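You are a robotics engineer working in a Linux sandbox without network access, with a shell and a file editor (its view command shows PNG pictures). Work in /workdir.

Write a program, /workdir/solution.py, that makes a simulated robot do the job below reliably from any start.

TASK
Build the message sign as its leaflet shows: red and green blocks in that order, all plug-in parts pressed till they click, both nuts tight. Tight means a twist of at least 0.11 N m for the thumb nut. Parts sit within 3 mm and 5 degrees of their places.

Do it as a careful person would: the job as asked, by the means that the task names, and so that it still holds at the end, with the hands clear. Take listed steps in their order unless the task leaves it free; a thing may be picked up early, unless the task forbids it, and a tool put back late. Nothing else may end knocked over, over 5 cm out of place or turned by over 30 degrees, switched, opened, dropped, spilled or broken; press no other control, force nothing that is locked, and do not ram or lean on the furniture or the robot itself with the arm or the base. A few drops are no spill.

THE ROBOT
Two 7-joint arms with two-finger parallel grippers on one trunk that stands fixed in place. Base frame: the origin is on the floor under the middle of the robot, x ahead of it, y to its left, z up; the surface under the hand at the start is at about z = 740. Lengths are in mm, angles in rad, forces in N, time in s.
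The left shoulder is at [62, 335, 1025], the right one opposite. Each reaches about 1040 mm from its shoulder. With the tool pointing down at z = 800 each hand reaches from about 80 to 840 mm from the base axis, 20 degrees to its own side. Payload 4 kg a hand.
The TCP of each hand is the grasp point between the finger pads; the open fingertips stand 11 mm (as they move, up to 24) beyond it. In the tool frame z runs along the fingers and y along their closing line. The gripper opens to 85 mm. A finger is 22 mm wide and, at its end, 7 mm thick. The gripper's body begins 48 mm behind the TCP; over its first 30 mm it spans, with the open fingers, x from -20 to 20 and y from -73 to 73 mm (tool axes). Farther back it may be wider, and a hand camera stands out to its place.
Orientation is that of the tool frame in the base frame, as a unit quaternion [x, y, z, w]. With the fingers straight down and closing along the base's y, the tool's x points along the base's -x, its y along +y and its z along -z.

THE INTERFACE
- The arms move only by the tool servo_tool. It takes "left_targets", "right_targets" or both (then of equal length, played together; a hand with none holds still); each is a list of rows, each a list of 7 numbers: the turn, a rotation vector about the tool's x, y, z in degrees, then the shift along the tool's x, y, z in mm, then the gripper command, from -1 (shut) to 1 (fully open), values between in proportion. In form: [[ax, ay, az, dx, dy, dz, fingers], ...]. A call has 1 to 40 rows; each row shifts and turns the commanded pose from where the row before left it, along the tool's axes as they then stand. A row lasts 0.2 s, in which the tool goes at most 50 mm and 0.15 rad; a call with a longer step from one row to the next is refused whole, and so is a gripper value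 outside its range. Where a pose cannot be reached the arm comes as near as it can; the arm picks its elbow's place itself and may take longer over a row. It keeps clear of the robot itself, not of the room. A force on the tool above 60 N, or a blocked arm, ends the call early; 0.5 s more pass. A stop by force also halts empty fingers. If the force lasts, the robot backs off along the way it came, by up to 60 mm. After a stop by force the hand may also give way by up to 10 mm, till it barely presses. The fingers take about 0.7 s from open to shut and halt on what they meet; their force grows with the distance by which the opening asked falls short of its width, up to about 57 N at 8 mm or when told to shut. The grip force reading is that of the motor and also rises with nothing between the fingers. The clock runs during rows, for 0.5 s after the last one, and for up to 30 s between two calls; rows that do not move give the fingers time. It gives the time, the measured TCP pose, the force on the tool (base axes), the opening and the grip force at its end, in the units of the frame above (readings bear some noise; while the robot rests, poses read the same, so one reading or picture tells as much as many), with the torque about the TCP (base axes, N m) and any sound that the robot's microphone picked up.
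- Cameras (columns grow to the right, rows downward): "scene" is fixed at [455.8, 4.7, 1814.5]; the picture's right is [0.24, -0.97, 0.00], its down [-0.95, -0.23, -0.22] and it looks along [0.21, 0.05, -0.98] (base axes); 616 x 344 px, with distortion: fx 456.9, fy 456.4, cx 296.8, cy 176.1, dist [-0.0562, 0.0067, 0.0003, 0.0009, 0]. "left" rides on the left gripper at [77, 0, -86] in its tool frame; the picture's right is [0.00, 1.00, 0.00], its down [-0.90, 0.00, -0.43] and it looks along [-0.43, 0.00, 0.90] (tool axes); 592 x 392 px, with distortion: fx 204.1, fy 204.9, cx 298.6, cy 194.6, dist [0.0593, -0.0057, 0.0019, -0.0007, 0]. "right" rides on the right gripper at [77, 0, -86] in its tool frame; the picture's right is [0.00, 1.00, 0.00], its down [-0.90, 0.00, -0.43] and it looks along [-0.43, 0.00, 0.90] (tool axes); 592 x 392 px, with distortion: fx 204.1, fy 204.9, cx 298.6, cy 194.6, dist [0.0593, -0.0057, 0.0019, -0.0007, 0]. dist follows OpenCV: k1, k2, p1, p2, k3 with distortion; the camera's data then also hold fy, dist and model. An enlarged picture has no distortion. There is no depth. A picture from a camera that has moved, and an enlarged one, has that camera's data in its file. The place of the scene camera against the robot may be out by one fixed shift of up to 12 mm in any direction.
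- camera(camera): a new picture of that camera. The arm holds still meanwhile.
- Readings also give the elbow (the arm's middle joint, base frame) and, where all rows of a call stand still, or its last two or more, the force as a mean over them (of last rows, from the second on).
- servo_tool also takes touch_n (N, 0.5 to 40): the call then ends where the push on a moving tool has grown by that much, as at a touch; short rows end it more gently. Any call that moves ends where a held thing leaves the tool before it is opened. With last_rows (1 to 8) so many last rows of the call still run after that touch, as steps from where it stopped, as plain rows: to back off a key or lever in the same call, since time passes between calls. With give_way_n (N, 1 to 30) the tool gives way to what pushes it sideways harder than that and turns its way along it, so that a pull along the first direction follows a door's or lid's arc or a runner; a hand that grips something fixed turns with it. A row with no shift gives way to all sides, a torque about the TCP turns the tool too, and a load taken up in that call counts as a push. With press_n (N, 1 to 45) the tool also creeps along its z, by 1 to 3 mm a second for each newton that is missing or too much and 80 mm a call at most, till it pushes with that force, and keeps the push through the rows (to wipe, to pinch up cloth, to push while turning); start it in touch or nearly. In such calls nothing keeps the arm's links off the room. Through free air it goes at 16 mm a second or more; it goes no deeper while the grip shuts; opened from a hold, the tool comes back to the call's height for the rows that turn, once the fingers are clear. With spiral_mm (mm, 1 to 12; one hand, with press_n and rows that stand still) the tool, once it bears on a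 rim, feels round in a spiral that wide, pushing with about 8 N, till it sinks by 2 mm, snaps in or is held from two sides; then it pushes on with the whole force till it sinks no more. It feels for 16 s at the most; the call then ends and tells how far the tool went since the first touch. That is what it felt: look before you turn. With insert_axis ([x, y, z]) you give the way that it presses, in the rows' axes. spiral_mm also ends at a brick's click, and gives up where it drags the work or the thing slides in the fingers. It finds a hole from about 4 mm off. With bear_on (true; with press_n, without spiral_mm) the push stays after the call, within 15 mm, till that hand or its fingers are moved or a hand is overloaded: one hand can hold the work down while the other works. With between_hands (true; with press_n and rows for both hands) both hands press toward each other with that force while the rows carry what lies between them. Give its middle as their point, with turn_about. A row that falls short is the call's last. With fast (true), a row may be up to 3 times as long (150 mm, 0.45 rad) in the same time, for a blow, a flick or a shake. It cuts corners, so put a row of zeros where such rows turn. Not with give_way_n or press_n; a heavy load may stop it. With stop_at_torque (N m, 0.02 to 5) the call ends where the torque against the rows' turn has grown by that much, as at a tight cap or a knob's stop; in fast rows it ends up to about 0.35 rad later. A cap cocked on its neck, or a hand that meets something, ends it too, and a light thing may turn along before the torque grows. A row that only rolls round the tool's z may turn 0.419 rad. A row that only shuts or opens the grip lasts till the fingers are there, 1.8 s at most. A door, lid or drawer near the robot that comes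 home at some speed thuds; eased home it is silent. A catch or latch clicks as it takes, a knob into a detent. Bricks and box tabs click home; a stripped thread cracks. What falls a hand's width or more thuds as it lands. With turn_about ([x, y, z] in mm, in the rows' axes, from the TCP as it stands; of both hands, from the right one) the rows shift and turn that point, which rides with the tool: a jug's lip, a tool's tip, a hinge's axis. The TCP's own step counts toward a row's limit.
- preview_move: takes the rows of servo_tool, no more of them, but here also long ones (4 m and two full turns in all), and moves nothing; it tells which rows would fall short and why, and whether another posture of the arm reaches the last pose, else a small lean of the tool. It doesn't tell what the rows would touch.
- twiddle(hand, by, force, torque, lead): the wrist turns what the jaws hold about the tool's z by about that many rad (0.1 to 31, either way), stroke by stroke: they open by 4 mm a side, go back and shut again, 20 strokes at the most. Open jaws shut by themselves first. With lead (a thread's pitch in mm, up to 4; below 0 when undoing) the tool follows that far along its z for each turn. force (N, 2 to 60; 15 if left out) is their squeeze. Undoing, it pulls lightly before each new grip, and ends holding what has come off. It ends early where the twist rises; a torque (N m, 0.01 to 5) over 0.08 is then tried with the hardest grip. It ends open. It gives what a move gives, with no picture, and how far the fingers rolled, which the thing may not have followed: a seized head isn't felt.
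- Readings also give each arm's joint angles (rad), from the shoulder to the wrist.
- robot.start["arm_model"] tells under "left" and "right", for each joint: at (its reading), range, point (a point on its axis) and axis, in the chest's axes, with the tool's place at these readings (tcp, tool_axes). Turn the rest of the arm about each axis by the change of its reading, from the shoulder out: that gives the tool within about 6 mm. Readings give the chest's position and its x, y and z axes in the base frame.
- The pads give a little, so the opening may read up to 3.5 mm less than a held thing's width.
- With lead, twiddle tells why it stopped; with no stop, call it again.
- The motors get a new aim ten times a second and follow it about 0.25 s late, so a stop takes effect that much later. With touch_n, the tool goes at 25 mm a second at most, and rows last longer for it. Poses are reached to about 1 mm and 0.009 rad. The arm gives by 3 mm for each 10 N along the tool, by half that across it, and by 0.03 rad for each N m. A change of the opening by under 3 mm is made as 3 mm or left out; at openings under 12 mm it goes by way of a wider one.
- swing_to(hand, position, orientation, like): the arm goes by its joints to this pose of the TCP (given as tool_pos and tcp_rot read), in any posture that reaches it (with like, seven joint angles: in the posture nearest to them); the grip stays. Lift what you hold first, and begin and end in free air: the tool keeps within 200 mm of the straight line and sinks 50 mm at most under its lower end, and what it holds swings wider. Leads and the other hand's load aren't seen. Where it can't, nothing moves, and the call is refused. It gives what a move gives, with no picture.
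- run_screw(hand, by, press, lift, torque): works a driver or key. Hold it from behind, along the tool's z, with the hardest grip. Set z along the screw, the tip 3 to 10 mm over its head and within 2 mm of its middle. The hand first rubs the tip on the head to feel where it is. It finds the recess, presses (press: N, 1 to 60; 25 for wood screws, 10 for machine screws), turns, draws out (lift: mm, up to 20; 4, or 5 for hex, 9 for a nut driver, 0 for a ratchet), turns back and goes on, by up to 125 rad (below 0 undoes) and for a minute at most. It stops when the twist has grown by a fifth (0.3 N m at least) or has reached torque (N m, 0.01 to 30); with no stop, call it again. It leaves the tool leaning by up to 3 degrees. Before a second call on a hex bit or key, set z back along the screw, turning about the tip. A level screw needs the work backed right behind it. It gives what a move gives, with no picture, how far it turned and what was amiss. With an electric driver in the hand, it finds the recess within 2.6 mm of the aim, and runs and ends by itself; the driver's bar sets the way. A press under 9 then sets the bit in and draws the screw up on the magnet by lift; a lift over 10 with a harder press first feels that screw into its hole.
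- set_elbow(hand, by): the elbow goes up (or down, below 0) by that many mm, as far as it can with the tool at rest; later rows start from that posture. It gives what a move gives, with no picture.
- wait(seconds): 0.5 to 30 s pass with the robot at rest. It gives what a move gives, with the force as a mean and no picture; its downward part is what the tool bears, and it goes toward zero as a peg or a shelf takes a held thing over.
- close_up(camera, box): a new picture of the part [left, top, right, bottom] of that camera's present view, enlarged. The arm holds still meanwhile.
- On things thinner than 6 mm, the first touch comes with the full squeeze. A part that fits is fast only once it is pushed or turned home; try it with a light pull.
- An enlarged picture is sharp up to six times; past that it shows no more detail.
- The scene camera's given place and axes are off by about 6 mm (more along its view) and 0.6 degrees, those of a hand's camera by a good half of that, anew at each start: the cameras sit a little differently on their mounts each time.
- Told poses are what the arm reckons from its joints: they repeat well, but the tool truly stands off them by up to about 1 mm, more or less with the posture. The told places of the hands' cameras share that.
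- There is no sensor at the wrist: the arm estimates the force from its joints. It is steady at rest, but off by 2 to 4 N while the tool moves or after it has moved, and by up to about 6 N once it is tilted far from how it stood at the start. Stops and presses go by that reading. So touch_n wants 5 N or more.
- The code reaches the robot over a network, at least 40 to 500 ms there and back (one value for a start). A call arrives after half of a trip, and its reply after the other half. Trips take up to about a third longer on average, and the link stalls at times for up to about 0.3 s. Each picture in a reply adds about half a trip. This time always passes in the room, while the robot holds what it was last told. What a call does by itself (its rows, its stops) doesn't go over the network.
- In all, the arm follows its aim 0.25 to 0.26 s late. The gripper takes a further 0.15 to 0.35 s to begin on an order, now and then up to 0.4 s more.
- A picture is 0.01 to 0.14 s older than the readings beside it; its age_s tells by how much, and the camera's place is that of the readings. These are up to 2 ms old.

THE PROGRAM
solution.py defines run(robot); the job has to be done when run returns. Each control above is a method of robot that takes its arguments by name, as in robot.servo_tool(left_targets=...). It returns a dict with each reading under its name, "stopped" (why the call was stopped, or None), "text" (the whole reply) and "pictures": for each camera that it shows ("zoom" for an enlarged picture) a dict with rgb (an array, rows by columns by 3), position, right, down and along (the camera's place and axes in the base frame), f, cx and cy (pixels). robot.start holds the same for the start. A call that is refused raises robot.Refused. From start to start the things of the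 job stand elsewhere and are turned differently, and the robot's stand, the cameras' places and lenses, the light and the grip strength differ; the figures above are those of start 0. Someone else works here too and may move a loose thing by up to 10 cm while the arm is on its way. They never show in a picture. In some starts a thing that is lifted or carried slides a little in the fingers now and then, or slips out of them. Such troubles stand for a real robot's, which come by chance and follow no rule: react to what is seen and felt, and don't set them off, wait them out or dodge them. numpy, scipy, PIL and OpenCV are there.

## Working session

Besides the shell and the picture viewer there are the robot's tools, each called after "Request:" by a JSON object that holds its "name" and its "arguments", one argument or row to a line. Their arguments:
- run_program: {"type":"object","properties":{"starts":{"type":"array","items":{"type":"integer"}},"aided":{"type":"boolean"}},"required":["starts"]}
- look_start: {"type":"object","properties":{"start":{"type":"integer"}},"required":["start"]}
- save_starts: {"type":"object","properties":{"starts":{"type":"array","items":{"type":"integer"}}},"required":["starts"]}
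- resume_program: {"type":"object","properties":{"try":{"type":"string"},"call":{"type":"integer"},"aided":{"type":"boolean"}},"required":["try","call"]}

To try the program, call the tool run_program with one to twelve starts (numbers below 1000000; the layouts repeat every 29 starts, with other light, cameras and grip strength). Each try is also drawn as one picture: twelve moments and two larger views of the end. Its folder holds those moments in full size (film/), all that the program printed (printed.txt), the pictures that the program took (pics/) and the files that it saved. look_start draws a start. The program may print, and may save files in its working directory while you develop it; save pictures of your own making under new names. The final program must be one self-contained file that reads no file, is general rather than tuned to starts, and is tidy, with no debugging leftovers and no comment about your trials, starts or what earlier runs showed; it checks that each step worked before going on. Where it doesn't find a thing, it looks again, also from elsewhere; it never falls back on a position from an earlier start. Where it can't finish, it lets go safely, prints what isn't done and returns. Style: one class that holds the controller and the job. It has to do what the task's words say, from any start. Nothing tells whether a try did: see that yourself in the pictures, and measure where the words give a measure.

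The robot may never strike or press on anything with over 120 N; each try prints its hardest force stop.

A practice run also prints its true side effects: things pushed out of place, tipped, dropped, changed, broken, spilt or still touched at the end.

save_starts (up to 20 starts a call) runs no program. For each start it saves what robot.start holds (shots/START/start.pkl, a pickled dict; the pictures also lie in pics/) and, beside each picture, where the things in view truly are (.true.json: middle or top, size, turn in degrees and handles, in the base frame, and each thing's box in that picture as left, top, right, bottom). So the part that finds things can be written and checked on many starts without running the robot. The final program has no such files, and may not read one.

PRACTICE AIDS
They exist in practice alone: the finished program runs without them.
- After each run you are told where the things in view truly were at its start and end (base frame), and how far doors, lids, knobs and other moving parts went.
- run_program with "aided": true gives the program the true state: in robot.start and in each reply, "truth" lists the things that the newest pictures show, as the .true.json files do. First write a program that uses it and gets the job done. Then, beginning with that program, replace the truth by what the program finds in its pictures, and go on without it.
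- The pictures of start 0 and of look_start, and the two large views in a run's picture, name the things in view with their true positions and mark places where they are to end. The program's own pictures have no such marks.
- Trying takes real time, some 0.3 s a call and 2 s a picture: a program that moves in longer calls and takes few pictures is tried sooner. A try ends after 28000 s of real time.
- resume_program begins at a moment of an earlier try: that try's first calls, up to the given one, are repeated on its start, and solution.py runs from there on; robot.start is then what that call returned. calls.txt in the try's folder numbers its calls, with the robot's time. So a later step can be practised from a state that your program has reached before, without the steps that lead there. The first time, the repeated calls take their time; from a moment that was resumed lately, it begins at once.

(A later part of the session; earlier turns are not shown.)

```bash
cd /workdir && ls && cat build.sh && cat p1_geom.py
```

```text
__pycache__
build.sh
core.py
dev.py
ex1.py
ex2.py
ex3.py
ex4.py
ex5.py
ex6.py
ex7.py
ex8.py
ex9.py
lib.py
lib2.py
mont.py
off.py
p1_geom.py
p2_vision.py
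p2b_survey.py
p3_arm.py
pics
runs
shots
solution.py
start0
tmp
truth.py
#!/bin/bash
cat p1_geom.py p2_vision.py p2b_survey.py p3_arm.py "$@" > solution.py; python3 -m py_compile solution.py
import numpy as np
import cv2
from scipy.ndimage import gaussian_filter1d
from scipy.optimize import least_squares
from scipy.spatial.transform import Rotation

HANDS = ("left", "right")
DOWN = np.diag([-1.0, 1.0, -1.0])
UP = np.array([0.0, 0.0, 1.0])
TABLE = 740.0
CRUISE = 840.0
CALIBRATION = ((-90, 180, 15, 0), (-90, 300, 25, 0), (0, 300, 5, 0), (0, 180, 32, 0), (0, 200, 20, 22),
               (90, 200, 20, 22), (90, 180, 15, 0), (90, 300, 25, 0))


def turn(vector):
    return Rotation.from_rotvec(np.radians(np.asarray(vector, float))).as_matrix()


def turn_of(matrix):
    return np.degrees(Rotation.from_matrix(matrix).as_rotvec())


def frame(position, axes=np.eye(3)):
    pose = np.eye(4)
    pose[:3, :3], pose[:3, 3] = axes, position
    return pose


def level(x, y, z, yaw=0.0):
    return frame((x, y, z), turn((0, 0, yaw)))


def spin(yaw):
    return level(0, 0, 0, yaw)


def apply(pose, points):
    return np.asarray(points, float) @ pose[:3, :3].T + pose[:3, 3]


def shifted(pose, by):
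    return frame(pose[:3, 3] + by, pose[:3, :3])


def distance(first, second):
    return float(np.linalg.norm(first[:3, 3] - second[:3, 3]))


def angle(first, second):
    return float(np.linalg.norm(turn_of(first[:3, :3].T @ second[:3, :3])))


def leaning(heading, by):
    """The lean that makes the fingers point toward a heading, by so many degrees."""
    return by * np.array([np.sin(np.radians(heading)), -np.cos(np.radians(heading))])


def yaw_of(pose):
    return float(np.degrees(np.arctan2(pose[1, 0], pose[0, 0])))


def wrap(angle, period=360.0):
    return (angle + period / 2) % period - period / 2


def tool_pose(position, yaw, lean=(0.0, 0.0)):
    return frame(position, turn((lean[0], lean[1], 0)) @ turn((0, 0, yaw)) @ DOWN)


def yaw_and_lean(pose):
    back = -pose[:3, 2]
    axis = np.cross(UP, back)
    lean = axis * np.degrees(np.arctan2(np.linalg.norm(axis), back[2])) / max(np.linalg.norm(axis), 1e-12)
    return yaw_of(turn(-lean) @ pose[:3, :3] @ DOWN), lean[:2]


def tip_depth(opening):
    return -32.85 + np.sqrt(57.15 ** 2 - (opening / 2 - 6.5) ** 2)


def project(view, points):
    seen = (np.asarray(points, float) - view["pose"][:3, 3]) @ view["pose"][:3, :3]
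    depth = np.maximum(seen[..., 2], 1e-3)
    x, y = seen[..., 0] / depth, seen[..., 1] / depth
    if view.get("dist") is not None:
        k1, k2, p1, p2, k3 = view["dist"]
        r2 = np.minimum(x * x + y * y, 6.0)
        gain = 1 + r2 * (k1 + r2 * (k2 + r2 * k3))
        x, y = (x * gain + 2 * p1 * x * y + p2 * (r2 + 2 * x * x),
                y * gain + p1 * (r2 + 2 * y * y) + 2 * p2 * x * y)
    return np.stack([view["cx"] + view["f"] * x, view["cy"] + view.get("fy", view["f"]) * y], -1)


def told_pose(picture):
    u, _, v = np.linalg.svd(np.stack([picture["right"], picture["down"], picture["along"]], 1))
    return frame(picture["position"], u @ v)


def hand_boxes(opening):
    """Boxes that cover the gripper in its tool frame, each as a middle and half sizes; the camera's is last."""
    tip = tip_depth(opening)
    fingers = [box for side in (-1, 1) for box in (((0, side * (opening / 2 + 4), tip - 19), (11, 4, 19)),
                                                   ((0, side * (opening / 2 + 15), tip - 48), (14, 16, 18)))]
    return fingers + [((0, 0, -63), (20, 73, 15)), ((0, 0, -190), (45, 45, 112)), ((75, 0, -105), (25, 40, 22))]


def notes(text): return [l[:150] for l in text.split('\n') if not l.startswith(('left','right','chest','clock'))] #DBG
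```

```bash
cd /workdir && cat p2_vision.py
```

```text
def around(point, half):
    return np.asarray(point, float) + [[half * i, half * j, 0] for i in (-1, 1) for j in (-1, 1)]


def outline(x, y, z, length, width, wall=0.0, hollow=False, steps=(1.0, 3.0)):
    """Edge samples of a rectangle: point, normal away from the material, height of the wall below."""
    rows = []
    for axis, (across, along) in enumerate(((length, width), (width, length))):
        spread = np.linspace(-along / 2 + 0.8, along / 2 - 0.8, int(along / steps[axis]))
        for side in (-1, 1):
            edge = np.zeros((len(spread), 6))
            edge[:, axis], edge[:, 1 - axis] = side * across / 2, spread
            edge[:, 3 + axis] = -side if hollow else side
            rows.append(edge + (x, y, z, 0, 0, wall))
    return np.vstack(rows)


def circle(x, y, z, radius, wall=0.0, hollow=False, count=24):
    bearing = (np.arange(count) + 0.5) * 2 * np.pi / count
    spokes = np.stack([np.cos(bearing), np.sin(bearing)], 1)
    return np.column_stack([spokes * radius + (x, y), np.full(count, z), -spokes if hollow else spokes,
                            np.full(count, wall)])


def edges_in(mix, *groups):
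    """Edge samples together with the mix of red, green and blue in which their material is the brighter side."""
    rows = np.vstack(groups)
    return np.column_stack([rows, np.tile(mix, (len(rows), 1))])


STUD, STUD_TOP = 158.0, 48.0
SLOTS = 38.6 * (2.5 - np.arange(6))
END_SLOT = 132.0
DOTS = [circle(4.673 * (i - 3.5), 4.673 * (j - 3.5), 14, 1.93, count=8) for i in range(8) for j in range(8)]

# A part's frame has its origin in the middle of its underside, and the jaws close along its y.
# width: between the jaws; tips: height of the fingertips on it; seat: height of its underside in the sign;
# period: the turn after which it looks the same from above (0: any).
PARTS = {
    "plate": dict(size=(344, 58, 8), width=58, tips=2, seat=0, period=180,
                  edges=edges_in((0, -0.55, 1), outline(0, 0, 8, 344, 58))),
    "board": dict(size=(332, 44, 8), width=44, tips=-2.5, seat=12, period=360, edges=edges_in(
        (1, 0, 0), outline(0, 0, 8, 286, 36), circle(END_SLOT, 0, 6.9, 3.2, hollow=True),
        *[outline(x, y, 6.9, 20.4, 2.9, hollow=True) for x in SLOTS for y in (-12.9, 12.9)],
        *[outline(-END_SLOT, y, 6.9, 12.4, 2.9, hollow=True) for y in (-12.9, 12.9)])),
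    "surround": dict(size=(344, 58, 24), width=58, tips=6, seat=8, period=180, edges=edges_in(
        (1, 0, -1), outline(0, 0, 24, 344, 58, 24), outline(0, 0, 24, 292, 50, 24, hollow=True))),
    "window": dict(size=(344, 58, 3), width=58, tips=-3, seat=32, period=180, edges=edges_in(
        (0, -1, 0), outline(0, 0, 3, 344, 58), *[circle(x, 0, 3, 2.95, hollow=True) for x in (-STUD, STUD)])),
    "bezel": dict(size=(344, 58, 5), width=58, tips=-2, seat=35, period=180, edges=edges_in(
        (0.25, -1, 0.25), outline(0, 0, 5, 344, 58, 5), outline(0, 0, 5, 220, 39.2, 5, True, (99, 3)))),
    "red": dict(size=(38, 38, 14), width=38, tips=3.5, seat=15, period=90, edges=edges_in((1, -1, 0), *DOTS)),
    "green": dict(size=(38, 38, 14), width=38, tips=3.5, seat=15, period=90, edges=edges_in((-1, 1, 0), *DOTS)),
    "card": dict(size=(20, 38, 14), width=21.6, tips=7.7, seat=15, period=180, edges=np.vstack([
        edges_in((-0.5, -0.5, 1), outline(0, 0, 6.6, 20, 38, steps=(1, 1))),
        edges_in((1, 0, 0), outline(0, 0, 14, 15.4, 21.6, steps=(1, 1)))])),
    "buzzer": dict(size=(18, 18, 15), width=18, tips=6.5, seat=15, period=0, edges=edges_in(
        (0, -1, 0), circle(0, 0, 14.5, 8.95, 9.5, count=48), circle(0, 0, 15, 1.5, hollow=True, count=32))),
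    "nut": dict(size=(22, 22, 15), width=21.5, tips=4, seat=40, period=0,
                edges=edges_in((1, 0, -1), circle(0, 0, 14.3, 10.6, 14, count=64))),
}


def sample(view, image, points):
    """Values of an image of this view at points in the room, and whether they are in the picture."""
    pixels = project(view, points).astype(np.float32)
    inside = np.all((pixels > 1.5) & (pixels < np.array(image.shape[1::-1]) - 2.5), -1)
    values = cv2.remap(image, pixels[..., 0], pixels[..., 1], cv2.INTER_CUBIC, borderMode=cv2.BORDER_REPLICATE)
    return values, inside


def hidden(view, points):
    """Which points lie behind one of the boxes that stand in this view."""
    covered = np.zeros(np.shape(points)[:-1], bool)
    for pose, half in view.get("boxes", ()):
        back = np.linalg.inv(pose)
        eye = apply(back, view["pose"][:3, 3])
        ray = apply(back, points) - eye + 1e-9
        first, second = (-np.asarray(half) - eye) / ray, (np.asarray(half) - eye) / ray
        enter, leave = np.minimum(first, second).max(-1), np.maximum(first, second).min(-1)
        covered |= (enter < np.minimum(leave, 1)) & (leave > 0)
    return covered


def silhouette(view, edges, pose):
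    """The part's edge samples as this view sees them: a wall that faces the camera ends at its foot."""
    normals = edges[:, 3:5] @ pose[:3, :2].T
    facing = np.sum(normals * (view["pose"][:3, 3] - apply(pose, edges[:, :3])), 1) > 0
    return edges[:, :3] - np.outer(facing * edges[:, 5], UP), normals


def slopes(view, mix, grid, blur):
    """Directions of the steps in a mix of colours on a level grid of points, each of about unit length."""
    values, inside = sample(view, np.float32(view["rgb"] @ mix), grid)
    values = cv2.GaussianBlur(values, (0, 0), blur)
    slope = np.dstack(np.gradient(values)) * blur * 2.5
    seen = cv2.erode((inside & ~hidden(view, grid)).astype(np.uint8), np.ones((5, 5), np.uint8))
    return slope / (np.linalg.norm(slope, axis=2, keepdims=True) + 8) * seen[..., None], seen


def level_grid(low, high, z, cell):
    x, y = np.meshgrid(np.arange(low[0], high[0], cell), np.arange(low[1], high[1], cell), indexing="ij")
    return np.dstack([x, y, np.full_like(x, z)])


def search(part, views, guess, reach, yaws, cell, allowed=None):
    """The level pose near a guess at which the part's edges best match the views, and how well (up to 1)."""
    top = guess[2, 3] + part["size"][2]
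    radius = int(np.hypot(*part["size"][:2]) / 2 / cell * 1.15 + 12 / cell)
    margin = np.asarray(reach) + radius * cell
    grid = level_grid(guess[:2, 3] - margin, guess[:2, 3] + margin, top, cell)
    mix = part["edges"][0, 6:]
    edges = part["edges"][np.all(part["edges"][:, 6:] == mix, 1)]
    fields = [slopes(view, mix, grid, 1.3) for view in views]
    count = sum(seen for _, seen in fields).astype(np.float32)
    field = (sum(slope for slope, _ in fields) / np.maximum(count, 1)[..., None]).astype(np.float32)
    field = np.dstack([field, np.minimum(count, 1)])
    places = grid[radius:-radius, radius:-radius]
    best = (-1.0, guess)
    for yaw in yaws:
        pose = level(*guess[:3, 3], yaw)
        local, normals = silhouette(views[0], edges, pose)
        points = apply(pose, local if len(views) == 1 else edges[:, :3])
        if len(views) == 1:
            eye = views[0]["pose"][:3, 3]
            points = eye + (points - eye) * ((top - eye[2]) / (points[:, 2:] - eye[2]))
        cells = np.clip(np.round((points[:, :2] - guess[:2, 3]) / cell).astype(int) + radius, 0, 2 * radius)
        kernel = np.zeros((2 * radius + 1, 2 * radius + 1, 3), np.float32)
        np.add.at(kernel, tuple(cells.T), np.column_stack([-normals[:, :2], np.ones(len(cells))]) / len(cells))
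        along, across, seen = (cv2.matchTemplate(field[..., k], kernel[..., k], cv2.TM_CCORR) for k in range(3))
        score = (along + across) / np.maximum(seen, 0.8 * seen.max() + 1e-6)
        if allowed is not None:
            score = np.where(allowed(places), score, -1)
        peak = np.unravel_index(np.argmax(score), score.shape)
        if score[peak] > best[0]:
            best = (float(score[peak]), level(*places[peak][:2], guess[2, 3], yaw))
    return best[1], best[0]


def edge_hits(view, part, pose, span):
    """Looks across each visible edge sample for the step of colour nearest to it."""
    local, normals = silhouette(view, part["edges"], pose)
    points = apply(pose, local)
    pixel = np.linalg.norm(points - view["pose"][:3, 3], axis=1).mean() / view["f"]
    pace = pixel / 3
    offsets = np.arange(-int((span + 3 * pixel) / pace), int((span + 3 * pixel) / pace) + 1) * pace
    colours, inside = sample(view, np.float32(view["rgb"]), points[:, None] + offsets[:, None] * normals[:, None])
    values = np.einsum("ijk,ik->ij", colours, part["edges"][:, 6:])
    visible = inside.all(1) & ~hidden(view, points)
    drop = -gaussian_filter1d(values, 2.5, axis=1, order=1) * 8
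    crest = (drop >= np.roll(drop, 1, 1)) & (drop > np.roll(drop, -1, 1)) & (np.abs(offsets) <= span + pixel / 2)
    merit = np.where(crest, drop, 0) * np.exp(-0.5 * (offsets / (span + pixel)) ** 2)
    peak = np.clip(np.argmax(merit, 1), 1, len(offsets) - 2)
    before, at, after = (drop[np.arange(len(peak)), peak + k] for k in (-1, 0, 1))
    found = visible & (merit.max(1) > 4)
    offset = offsets[peak] + pace * np.clip((before - after) / np.minimum(2 * (before - 2 * at + after), -1e-6), -1, 1)
    hits = points + offset[:, None] * normals
    planes = np.cross(hits - view["pose"][:3, 3], np.cross(pose[:3, 2], normals))
    planes /= np.linalg.norm(planes, axis=1, keepdims=True)
    rows = np.column_stack([local, hits, planes, np.sum(planes * normals, 1), at / (at + 15), np.full(len(at), pixel)])
    return rows[found], int(visible.sum())


def fit(part, views, guess, doubt, spans=(2.0, 1.0, 0.5)):
    """Fits the part's pose to the edges in the views. Doubt is that of the guess, in the part's axes (mm,
    degrees). Returns the pose, the share of visible edges that agree, and the doubt that is left."""
    pose, spread, agree = guess, 0.0, 0.0
    prior = np.diag(1 / np.r_[doubt, 0.1] ** 2)
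    normal = prior
    for span in spans:
        found = [edge_hits(view, part, pose, span) for view in views]
        rows, visible = np.vstack([rows for rows, _ in found]), sum(count for _, count in found)
        if len(rows) < 12:
            return guess, 0.0, np.asarray(doubt, float)
        local, hits, planes, (lean, strength, pixel) = rows[:, :3], rows[:, 3:6], rows[:, 6:9], rows[:, 9:].T
        for scale in np.geomspace(span, max(span / 4, 0.12), 6):
            miss = np.sum(planes * (apply(pose, local) - hits), 1) + spread * lean
            own = planes @ pose[:3, :3]
            slope = np.column_stack([own, np.radians(np.cross(local, own)), lean])
            weight = strength / (1 + (miss / scale) ** 2) ** 2 / pixel ** 2
            change = np.linalg.inv(guess) @ pose
            normal = slope.T @ (weight[:, None] * slope) + prior
            step = -np.linalg.solve(normal, slope.T @ (weight * miss)
                                    + prior @ np.r_[change[:3, 3], turn_of(change[:3, :3]), spread])
            pose, spread = pose @ frame(step[:3], turn(step[3:6])), spread + step[6]
        agree = np.sum(np.abs(miss) < 0.15 + 0.6 * pixel) / visible
    return pose, float(agree), np.sqrt(np.diag(np.linalg.inv(normal)))[:6]


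def is_long(kind):
    return PARTS[kind]["size"][0] > 100


def corners(kind, margin=0.0):
    length, width, height = PARTS[kind]["size"]
    return np.array([(i * (length / 2 + margin), j * (width / 2 + margin), z)
                     for i in (-1, 1) for j in (-1, 1) for z in (0, height)])


def body(kind, pose):
    """The box that a part fills."""
    half = np.array(PARTS[kind]["size"]) / 2
    return pose @ frame((0, 0, half[2])), half


def grasp_of(kind, lean=0.0):
    """The tool in a part's frame, with the camera on its +x side. A long part is held near enough to that end
    for the camera to see it."""
    part = PARTS[kind]
    axes = turn((0, lean, 0)) @ turn((0, 0, 180)) @ DOWN
    tips = np.array([66.0 * is_long(kind), 0, part["tips"] + 8 * abs(np.sin(np.radians(lean)))])
    return frame(tips - axes[:, 2] * tip_depth(part["width"]), axes)


def locate(kind, view, guess, reach, swing, part=None):
    """A part that lies level within reach (mm) and swing (degrees) of a guess: its pose and how well it shows."""
    part = part or PARTS[kind]
    cell, pace = (1.0, 0.5) if is_long(kind) else (0.5, 3.0)
    yaws = yaw_of(guess) + pace * np.arange(-(swing // pace), swing // pace + 1) if part["period"] else [yaw_of(guess)]
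    rough, score = search(part, [view], guess, (reach, reach), yaws, cell)
    pose, agree, _ = fit(part, [view], rough, (2, 2, 0.4, 0.1, 0.1, 2 if part["period"] else 0.01),
                         spans=(2 * cell, cell * 1.2, 0.5))
    print('  locate',kind,round(score,2),round(agree,2),pose[:3,3].round(1),round(yaw_of(pose),2)) #DBG
    return level(*pose[:2, 3], guess[2, 3], yaw_of(pose)), min(score, agree)
```

```bash
cd /workdir && cat p2b_survey.py && cat p3_arm.py
```

```text
MAT = np.float32([105, 145, 108])
GRID = level_grid((300, -720), (1060, 620), TABLE + 12, 2.0)


SMALL = {"red": (19, 29), "green": (19, 29), "card": (19, 24), "buzzer": (9, 14), "nut": (11, 16)}


def from_above(view, grid):
    """The view's colours on a level grid, balanced so that the mat looks as usual, and which cells it sees."""
    colours, inside = sample(view, np.float32(view["rgb"]), grid)
    colours, seen = np.maximum(colours, 0), inside & ~hidden(view, grid)
    green = seen & (colours[..., 1] > 1.12 * colours[..., ::2].max(-1))
    return colours * (MAT / np.median(colours[green], 0) if green.sum() > 200 else 1), seen


def ramp(value, low, high):
    return np.clip((value - low) / (high - low), 0, 1)


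def shades(colours):
    """How much each cell looks like the mat and like each kind of small part, from 0 to 1."""
    fine = np.log(colours[..., 1] + 20)
    grain = cv2.medianBlur(np.float32(np.abs(fine - cv2.medianBlur(np.float32(fine), 3))), 5)
    red, green, blue = np.moveaxis(np.log(cv2.GaussianBlur(colours, (0, 0), 0.6) + 8), -1, 0)
    return {
        "mat": ramp(abs(green - red - 0.31), 0.2, 0.12) * ramp(abs(green - blue - 0.27), 0.2, 0.12)
        * ramp(grain, 0.035, 0.015),
        "red": ramp(red - green, 0.0, 0.3) * ramp(green - blue, 0.6, 0.35),
        "green": ramp(grain, 0.015, 0.04) * ramp(green - np.maximum(red, blue), 0.02, 0.12),
        "card": 3 * ramp(blue - green, 0.05, 0.25) * ramp(blue - red, 0.25, 0.45),
        "buzzer": ramp(green, 4.85, 4.5) * ramp(abs(green - red), 0.24, 0.14) * ramp(abs(green - blue), 0.3, 0.15),
        "nut": ramp(green - blue, 0.35, 0.6) * ramp(red - green, -0.25, -0.05) * ramp(red - green, 0.7, 0.5),
    }


def ring_mean(values, inner, outer):
    reach = int(outer / 2)
    radius = 2 * np.hypot(*np.mgrid[-reach:reach + 1, -reach:reach + 1])
    kernel = np.float32((radius >= inner) & (radius <= outer))
    return cv2.filter2D(np.float32(values), -1, kernel / kernel.sum(), borderType=cv2.BORDER_CONSTANT)


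def footprint(kind, pose, margin=0.0):
    """The cells of the table's grid that a part covers."""
    local = apply(np.linalg.inv(pose), GRID)
    return np.all(np.abs(local[..., :2]) < np.array(PARTS[kind]["size"][:2]) / 2 + margin, -1)


def table_maps(views):
    """Where the mat is bare, and for each kind of small part how much each place looks like one."""
    sights = [from_above(view, GRID) for view in views]
    aside = np.array([np.where(seen, np.linalg.norm(GRID[..., :2] - view["pose"][:2, 3], axis=2), np.inf)
                      for view, (_, seen) in zip(views, sights)])
    bare, likeness = np.zeros(GRID.shape[:2], bool), dict.fromkeys(SMALL, 0)
    for number, (colours, seen) in enumerate(sights):
        shade = shades(colours)
        bare |= seen & (shade["mat"] > 0.5) & (aside.argmin(0) == number)
        for kind, (filled, clear) in SMALL.items():
            like = np.minimum(ring_mean(shade[kind] * seen, 0, filled), 1) - ring_mean(shade[kind], clear, clear + 6)
            like *= ramp(ring_mean(shade["mat"] * seen, clear + 2, clear + 12), 0.1, 0.75)
            likeness[kind] = np.maximum(likeness[kind], like * seen * (aside[number] < aside.min(0) + 130))
    return bare, likeness


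def find_long(kind, views, taken):
    """The pose of a long part in the survey, outside the cells that are taken, or None."""
    part, found = PARTS[kind], []
    middle = level(*GRID.mean((0, 1))[:2], LIES[kind])

    def allowed(places):
        cells = np.clip((places[..., :2] - GRID[0, 0, :2]) / 2, 0, np.array(taken.shape) - 1).astype(int)
        return ~taken[cells[..., 0], cells[..., 1]]

    for yaws in (np.arange(66, 114, 1.5), np.arange(66, 114, 1.5), np.arange(0, 180, 1.5)):
        pose, score = search(part, views, middle, (300, 520), yaws, 2.5, allowed)
        faces = apply(pose, [(x, y, part["size"][2]) for x in (-150, -142, 142, 150) for y in (-14, 14)])
        colours = np.vstack([colours[seen] for colours, seen in (
            (sample(view, np.float32(view["rgb"]), faces[None])) for view in views)])
        red, green, blue = np.log(np.median(colours, 0) + 8)
        print('   ',kind,round(score,2),pose[:2,3],yaw_of(pose),round(green-red,2),round(green-blue,2),round(green,2)) #DBG
        return pose


LIES = {"surround": TABLE, "plate": TABLE, "board": TABLE + 14, "bezel": TABLE + 14, "window": TABLE + 14}


def peaks(likeness, apart):
    """The places of the table's grid that stand out most, best first, each with its height."""
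    likeness, found = likeness.copy(), []
    while likeness.max() > 0.2 and len(found) < 8:
        place = GRID[np.unravel_index(np.argmax(likeness), likeness.shape)]
        found.append((place[:2], float(likeness.max())))
        likeness[np.linalg.norm(GRID - place, axis=2) < apart] = 0
    return found


def read_strip(view, grid):
    """The colours along the leaflet's picture of the sign from above, from left to right, and where it is seen."""
    colours, seen = from_above(view, grid)
    cell = grid[1, 0, 0] - grid[0, 0, 0]
    red, green, blue = np.moveaxis(np.log(cv2.GaussianBlur(colours, (0, 0), 1.2 / cell) + 8), -1, 0)
    paper = seen & (np.minimum(red, blue) > 4.6) & (abs(green - red) < 0.18) & (abs(green - blue) < 0.25)
    ink = cv2.morphologyEx(np.uint8(~paper), cv2.MORPH_OPEN, np.ones((int(7 / cell),) * 2, np.uint8))
    count, labels, stats, _ = cv2.connectedComponentsWithStats(ink)
    best = (0.0, None, None)
    for label in range(1, count):
        bar = labels == label
        if not 2500 < stats[label, cv2.CC_STAT_AREA] * cell ** 2 < 25000 or not seen[bar].all():
            continue
        is_red = bar & (red - green > 0.25) & (green - blue < 0.3)
        is_green = bar & (green - red > 0.3) & (green - blue > 0.15)
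        lit = cv2.morphologyEx(np.uint8(is_red | is_green), cv2.MORPH_OPEN, np.ones((int(5 / cell),) * 2, np.uint8)) > 0
        if lit.sum() < 0.2 * bar.sum() or (bar & (green - blue > 0.5) & (red > green)).sum() > 0.1 * bar.sum():
            continue
        places = grid[lit][:, :2]
        axis = np.linalg.svd(places - places.mean(0), full_matrices=False)[2][0]
        along = places @ axis * -np.sign(axis[1])
        bins = np.digitize(along, np.linspace(*np.percentile(along, (0.5, 99.5)), 7)[1:-1])
        shares = np.bincount(bins, is_red[lit], 6) / np.maximum(np.bincount(bins, minlength=6), 1)
        clarity = np.min(np.abs(2 * shares - 1)) * min(1, 1.5 * np.bincount(bins, minlength=6).min() * 6 / len(bins))
        if clarity > best[0]:
            best = (float(clarity), tuple("red" if share > 0.5 else "green" for share in shares), grid[bar])
    return best


class Job:
    def __init__(self, robot):
        self.robot = robot
        self.now = robot.start
        self.aim = {hand: self.measured(hand) for hand in HANDS}
        self.fingers = {hand: 1.0 for hand in HANDS}
        self.heard = ""
        self.things, self.built, self.hold = [], [], {}
        self.sign = None
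        self.lens, self.mount, self.fix, self.shoulder, self.roll_sign = {}, {}, {}, {}, {}
        for hand in HANDS:
            picture = robot.start["pictures"][hand]
            self.lens[hand] = {key: picture.get(key) for key in ("f", "fy", "cx", "cy", "dist")}
            self.lens[hand]["size"] = picture["rgb"].shape[1::-1]
            self.mount[hand] = np.linalg.inv(self.aim[hand]) @ told_pose(picture)
            self.fix[hand] = np.eye(4)
            arm = robot.start["arm_model"][hand]
            shoulder, elbow, wrist = np.array(arm["point"])[[1, 3, 5]]
            self.shoulder[hand] = shoulder + robot.start["chest position"]
            self.roll_sign[hand] = np.sign(np.dot(arm["axis"][6], arm["tcp"] - wrist))
            self.arm_length = np.linalg.norm(elbow - shoulder) + np.linalg.norm(wrist - elbow)
            self.hand_length = np.linalg.norm(arm["tcp"] - wrist)

    def measured(self, hand):
        return frame(self.now[hand + "_tool_pos"], Rotation.from_quat(self.now[hand + "_tcp_rot"]).as_matrix())

    def to_wrist(self, hand, pose):
        return pose[:3, 3] - self.hand_length * pose[:3, 2] - self.shoulder[hand]

    def bearing(self, hand, pose):
        x, y, _ = self.to_wrist(hand, pose)
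        return np.degrees(np.arctan2(y, x))

    def winding(self, hand, pose):
        return wrap(180 + self.bearing(hand, pose) - yaw_and_lean(pose)[0])

    def slack(self, hand, pose):
        return self.arm_length - np.linalg.norm(self.to_wrist(hand, pose))

    def reaches(self, hand, pose, margin=12.0):
        return self.slack(hand, pose) >= margin and abs(self.winding(hand, pose)) <= 155

    def rows_to(self, hand, start, goal, step, roll=None):
        (yaw0, lean0), (yaw1, lean1) = yaw_and_lean(start), yaw_and_lean(goal)
        swing = wrap(yaw1 - yaw0)
        if roll is not None:
            swing += 360 * np.round((roll - swing) / 360)
        shift = goal[:3, 3] - start[:3, 3]
        count = int(max(np.linalg.norm(shift) / step, (abs(swing) + np.linalg.norm(lean1 - lean0)) / 8.0)) + 1
        rows, last = [], start
        for share in np.arange(1, count + 1) / count:
            pose = tool_pose(start[:3, 3] + share * shift, yaw0 + share * swing, lean0 + share * (lean1 - lean0))
            change = np.linalg.inv(last) @ pose
            spin, slide = np.round(turn_of(change[:3, :3]), 1), np.round(change[:3, 3], 1)
            rows.append([*spin.tolist(), *slide.tolist(), self.fingers[hand]])
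            last = last @ frame(slide, turn(spin))
        return rows, last

    def move(self, hand, *goals, step=45.0, rest=0, **options):
        """Takes the tool through the goals, with the wrist rolling the way that it has room for."""
        rows, last, still = [], self.aim[hand], [[0, 0, 0, 0, 0, 0, self.fingers[hand]]]
        wound = np.degrees(self.now[hand + "_joint angles"][6]) * self.roll_sign[hand]
        for goal in goals:
            roll = None
            if abs(wrap(yaw_and_lean(goal)[0] - yaw_and_lean(last)[0])) > 12 or distance(goal, last) > 150:
                roll = wound - self.winding(hand, goal) + self.bearing(hand, goal) - self.bearing(hand, last)
                wound = self.winding(hand, goal)
            more, last = self.rows_to(hand, last, goal, step, roll)
            rows += (still if rows else []) + more
        rows += still * rest
        start, self.heard = self.aim[hand], ""
        for first in range(0, len(rows), 40):
            self.now = self.robot.servo_tool(**{hand + "_targets": rows[first:first + 40]}, **options)
            self.heard += self.now["text"]
            if self.now["stopped"]:
                break
        actual, stopped = self.measured(hand), self.now["stopped"] or ""
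        arrived = not stopped and distance(last, actual) < 4 and angle(last, actual) < 1.5
        if not arrived and not options: print('SHORT', hand, stopped, (actual-last)[:3,3], angle(last, actual), self.slack(hand,last), notes(self.heard)) #DBG
        if "row's line" in stopped or "press_n" in options and "now the measured one" not in self.heard:
            way = last[:3, 3] - start[:3, 3] if stopped else last[:3, 2]
            self.aim[hand] = shifted(last, way * (way @ (actual - last)[:3, 3]) / (way @ way))
        else:
            self.aim[hand] = last if arrived else actual
        return arrived

    def raised(self, hand, pose, height):
        """The pose lifted to a height and, where the arm is too short for that, drawn in toward the shoulder."""
        pose = shifted(pose, UP * max(0.0, height - pose[2, 3]))
        x, y, z = self.to_wrist(hand, pose)
        room = np.sqrt((self.arm_length - 6) ** 2 - z ** 2)
        return shifted(pose, np.array([x, y, 0]) * min(0.0, room / np.hypot(x, y) - 1))

    def travel(self, hand, goal):
        """Goes to a pose over the top of everything on the table, once the other hand is out of the way."""
        self.park(HANDS[hand == "left"])
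        start = self.aim[hand]
        if start[2, 3] < CRUISE - 5:
            self.move(hand, self.raised(hand, start, CRUISE))
        return self.move(hand, self.raised(hand, goal, CRUISE), goal)

    def park(self, hand):
        side = 1 if hand == "left" else -1
        spot = tool_pose((430, side * 520, 1000), -side * 90)
        if distance(self.aim[hand], spot) > 10:
            self.move(hand, self.raised(hand, self.aim[hand], CRUISE + 40), spot)

    def settle(self, hand, goal, shift=0.6, tilt=0.35):
        """Moves exactly to a pose. The joints stick on very short ways, so a miss is mended by a new approach."""
        self.move(hand, goal, step=20)
        for side in (1, -1, 1):
            actual = self.measured(hand)
            if np.linalg.norm(actual[:2, 3] - goal[:2, 3]) < shift and angle(actual, goal) < tilt:
                break
            print('   settle',(actual[:3,3]-goal[:3,3]).round(2),turn_of(actual[:3,:3]@goal[:3,:3].T).round(2)) #DBG
            self.move(hand, shifted(goal @ frame((0, 0, 0), turn((side, side, 2 * side))), (-6, 6 * side, 14)))
            self.move(hand, goal, step=20)

    def grip(self, hand, opening):
        self.fingers[hand] = float(np.clip(opening / 42.5 - 1, -1, 1))
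        self.now = self.robot.servo_tool(**{hand + "_targets": [[0, 0, 0, 0, 0, 0, self.fingers[hand]]]})
        return self.now[hand + "_finger_gap"]

    def shoot(self, hand, points=None):
        """A picture from a hand's camera, enlarged to these points, with its true place and the hand's outline."""
        box = size = np.array([0, 0, *self.lens[hand]["size"]])
        if points is not None:
            eye = self.measured(hand) @ self.mount[hand] @ self.fix[hand]
            pixels = project(dict(self.lens[hand], pose=eye), points)
            box = np.clip([*pixels.min(0), *pixels.max(0)], [0, 0, 40, 40], [*(size[2:] - 40), *size[2:]])
        picture = self.robot.close_up(camera=hand, box=[int(round(side)) for side in box])["pictures"]["zoom"]
        told = told_pose(picture)
        tool = told @ np.linalg.inv(self.mount[hand])
        boxes = [(tool @ frame(middle), np.add(half, 1.0))
                 for middle, half in hand_boxes(np.clip(self.now[hand + "_finger_gap"], 0, 85))[:-1]]
        return dict(picture, told=told, pose=told @ self.fix[hand], tool=tool, boxes=boxes)

    def viewpoint(self, hand, point, span, yaw, tilt, lean=(0, 0)):
        """The tool's pose that has a point this far from the camera and this far off the tool's axis."""
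        pose = tool_pose((0, 0, 0), yaw, lean)
        sight = pose[:3, :3] @ turn((0, -tilt, 0)) @ UP
        return shifted(pose, np.asarray(point, float) - span * sight - (pose @ self.mount[hand])[:3, 3])

    def outward(self, hand, point):
        x, y = np.asarray(point)[:2] - self.shoulder[hand][:2]
        return np.degrees(np.arctan2(y, x))

    def calibrate(self, hand, thing):
        """Finds how the camera sits on its hand from views of one block from all sides."""
        part, views, marks = PARTS[thing["kind"]], [], []
        corners = around((0, 0, 14), 17)
        ahead = self.outward(hand, thing["pose"][:3, 3])
        for roll, span, tilt, lean in CALIBRATION:
            top = thing["pose"][:3, 3] + 14 * UP
            pose = self.viewpoint(hand, top, span, 180 + ahead + roll, tilt, leaning(ahead, lean))
            if not self.reaches(hand, pose):
                continue
            self.travel(hand, pose)
            view = self.shoot(hand, around(top, 34))
            guess, score = search(part, [view], thing["pose"], (14, 14), np.arange(0, 90, 3), 0.5)
            guess = level(*guess[:3, 3], yaw_of(thing["pose"]) + wrap(yaw_of(guess) - yaw_of(thing["pose"]), 90))
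            pose, agree, _ = fit(part, [view], guess, (3, 3, 3, 2, 2, 3), spans=(1.0, 0.6, 0.4))
            print('  calib',hand,round(score,2),round(agree,2),pose[:3,3]) #DBG
            if agree > 0.7:
                if not views:
                    thing["pose"] = level(*pose[:2, 3], TABLE, yaw_of(pose))
                views.append(view)
                marks.append(project(view, apply(pose, corners)))
        if len(views) < 6:
            return False

        def misses(x):
            fix, block = frame(x[:3], turn(x[3:6])), level(x[6], x[7], TABLE, x[8])
            return np.concatenate([(project(dict(view, pose=view["told"] @ fix), apply(block, corners)) - mark).ravel()
                                   * distance(view["told"], block) / view["f"]
                                   for view, mark in zip(views, marks)] + [x[:3] / 30, x[3:6] / 4])

        best = least_squares(misses, [0] * 6 + [*thing["pose"][:2, 3], yaw_of(thing["pose"])], loss="soft_l1", f_scale=0.3)
        print('calib',hand,best.x.round(3),np.abs(best.fun).max().round(2),best.fun.std().round(2)) #DBG
        if np.percentile(np.abs(best.fun), 90) > 0.8:
            return False
        self.fix[hand] = frame(best.x[:3], turn(best.x[3:6]))
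        thing["pose"] = level(best.x[6], best.x[7], TABLE, best.x[8])
        return True
```

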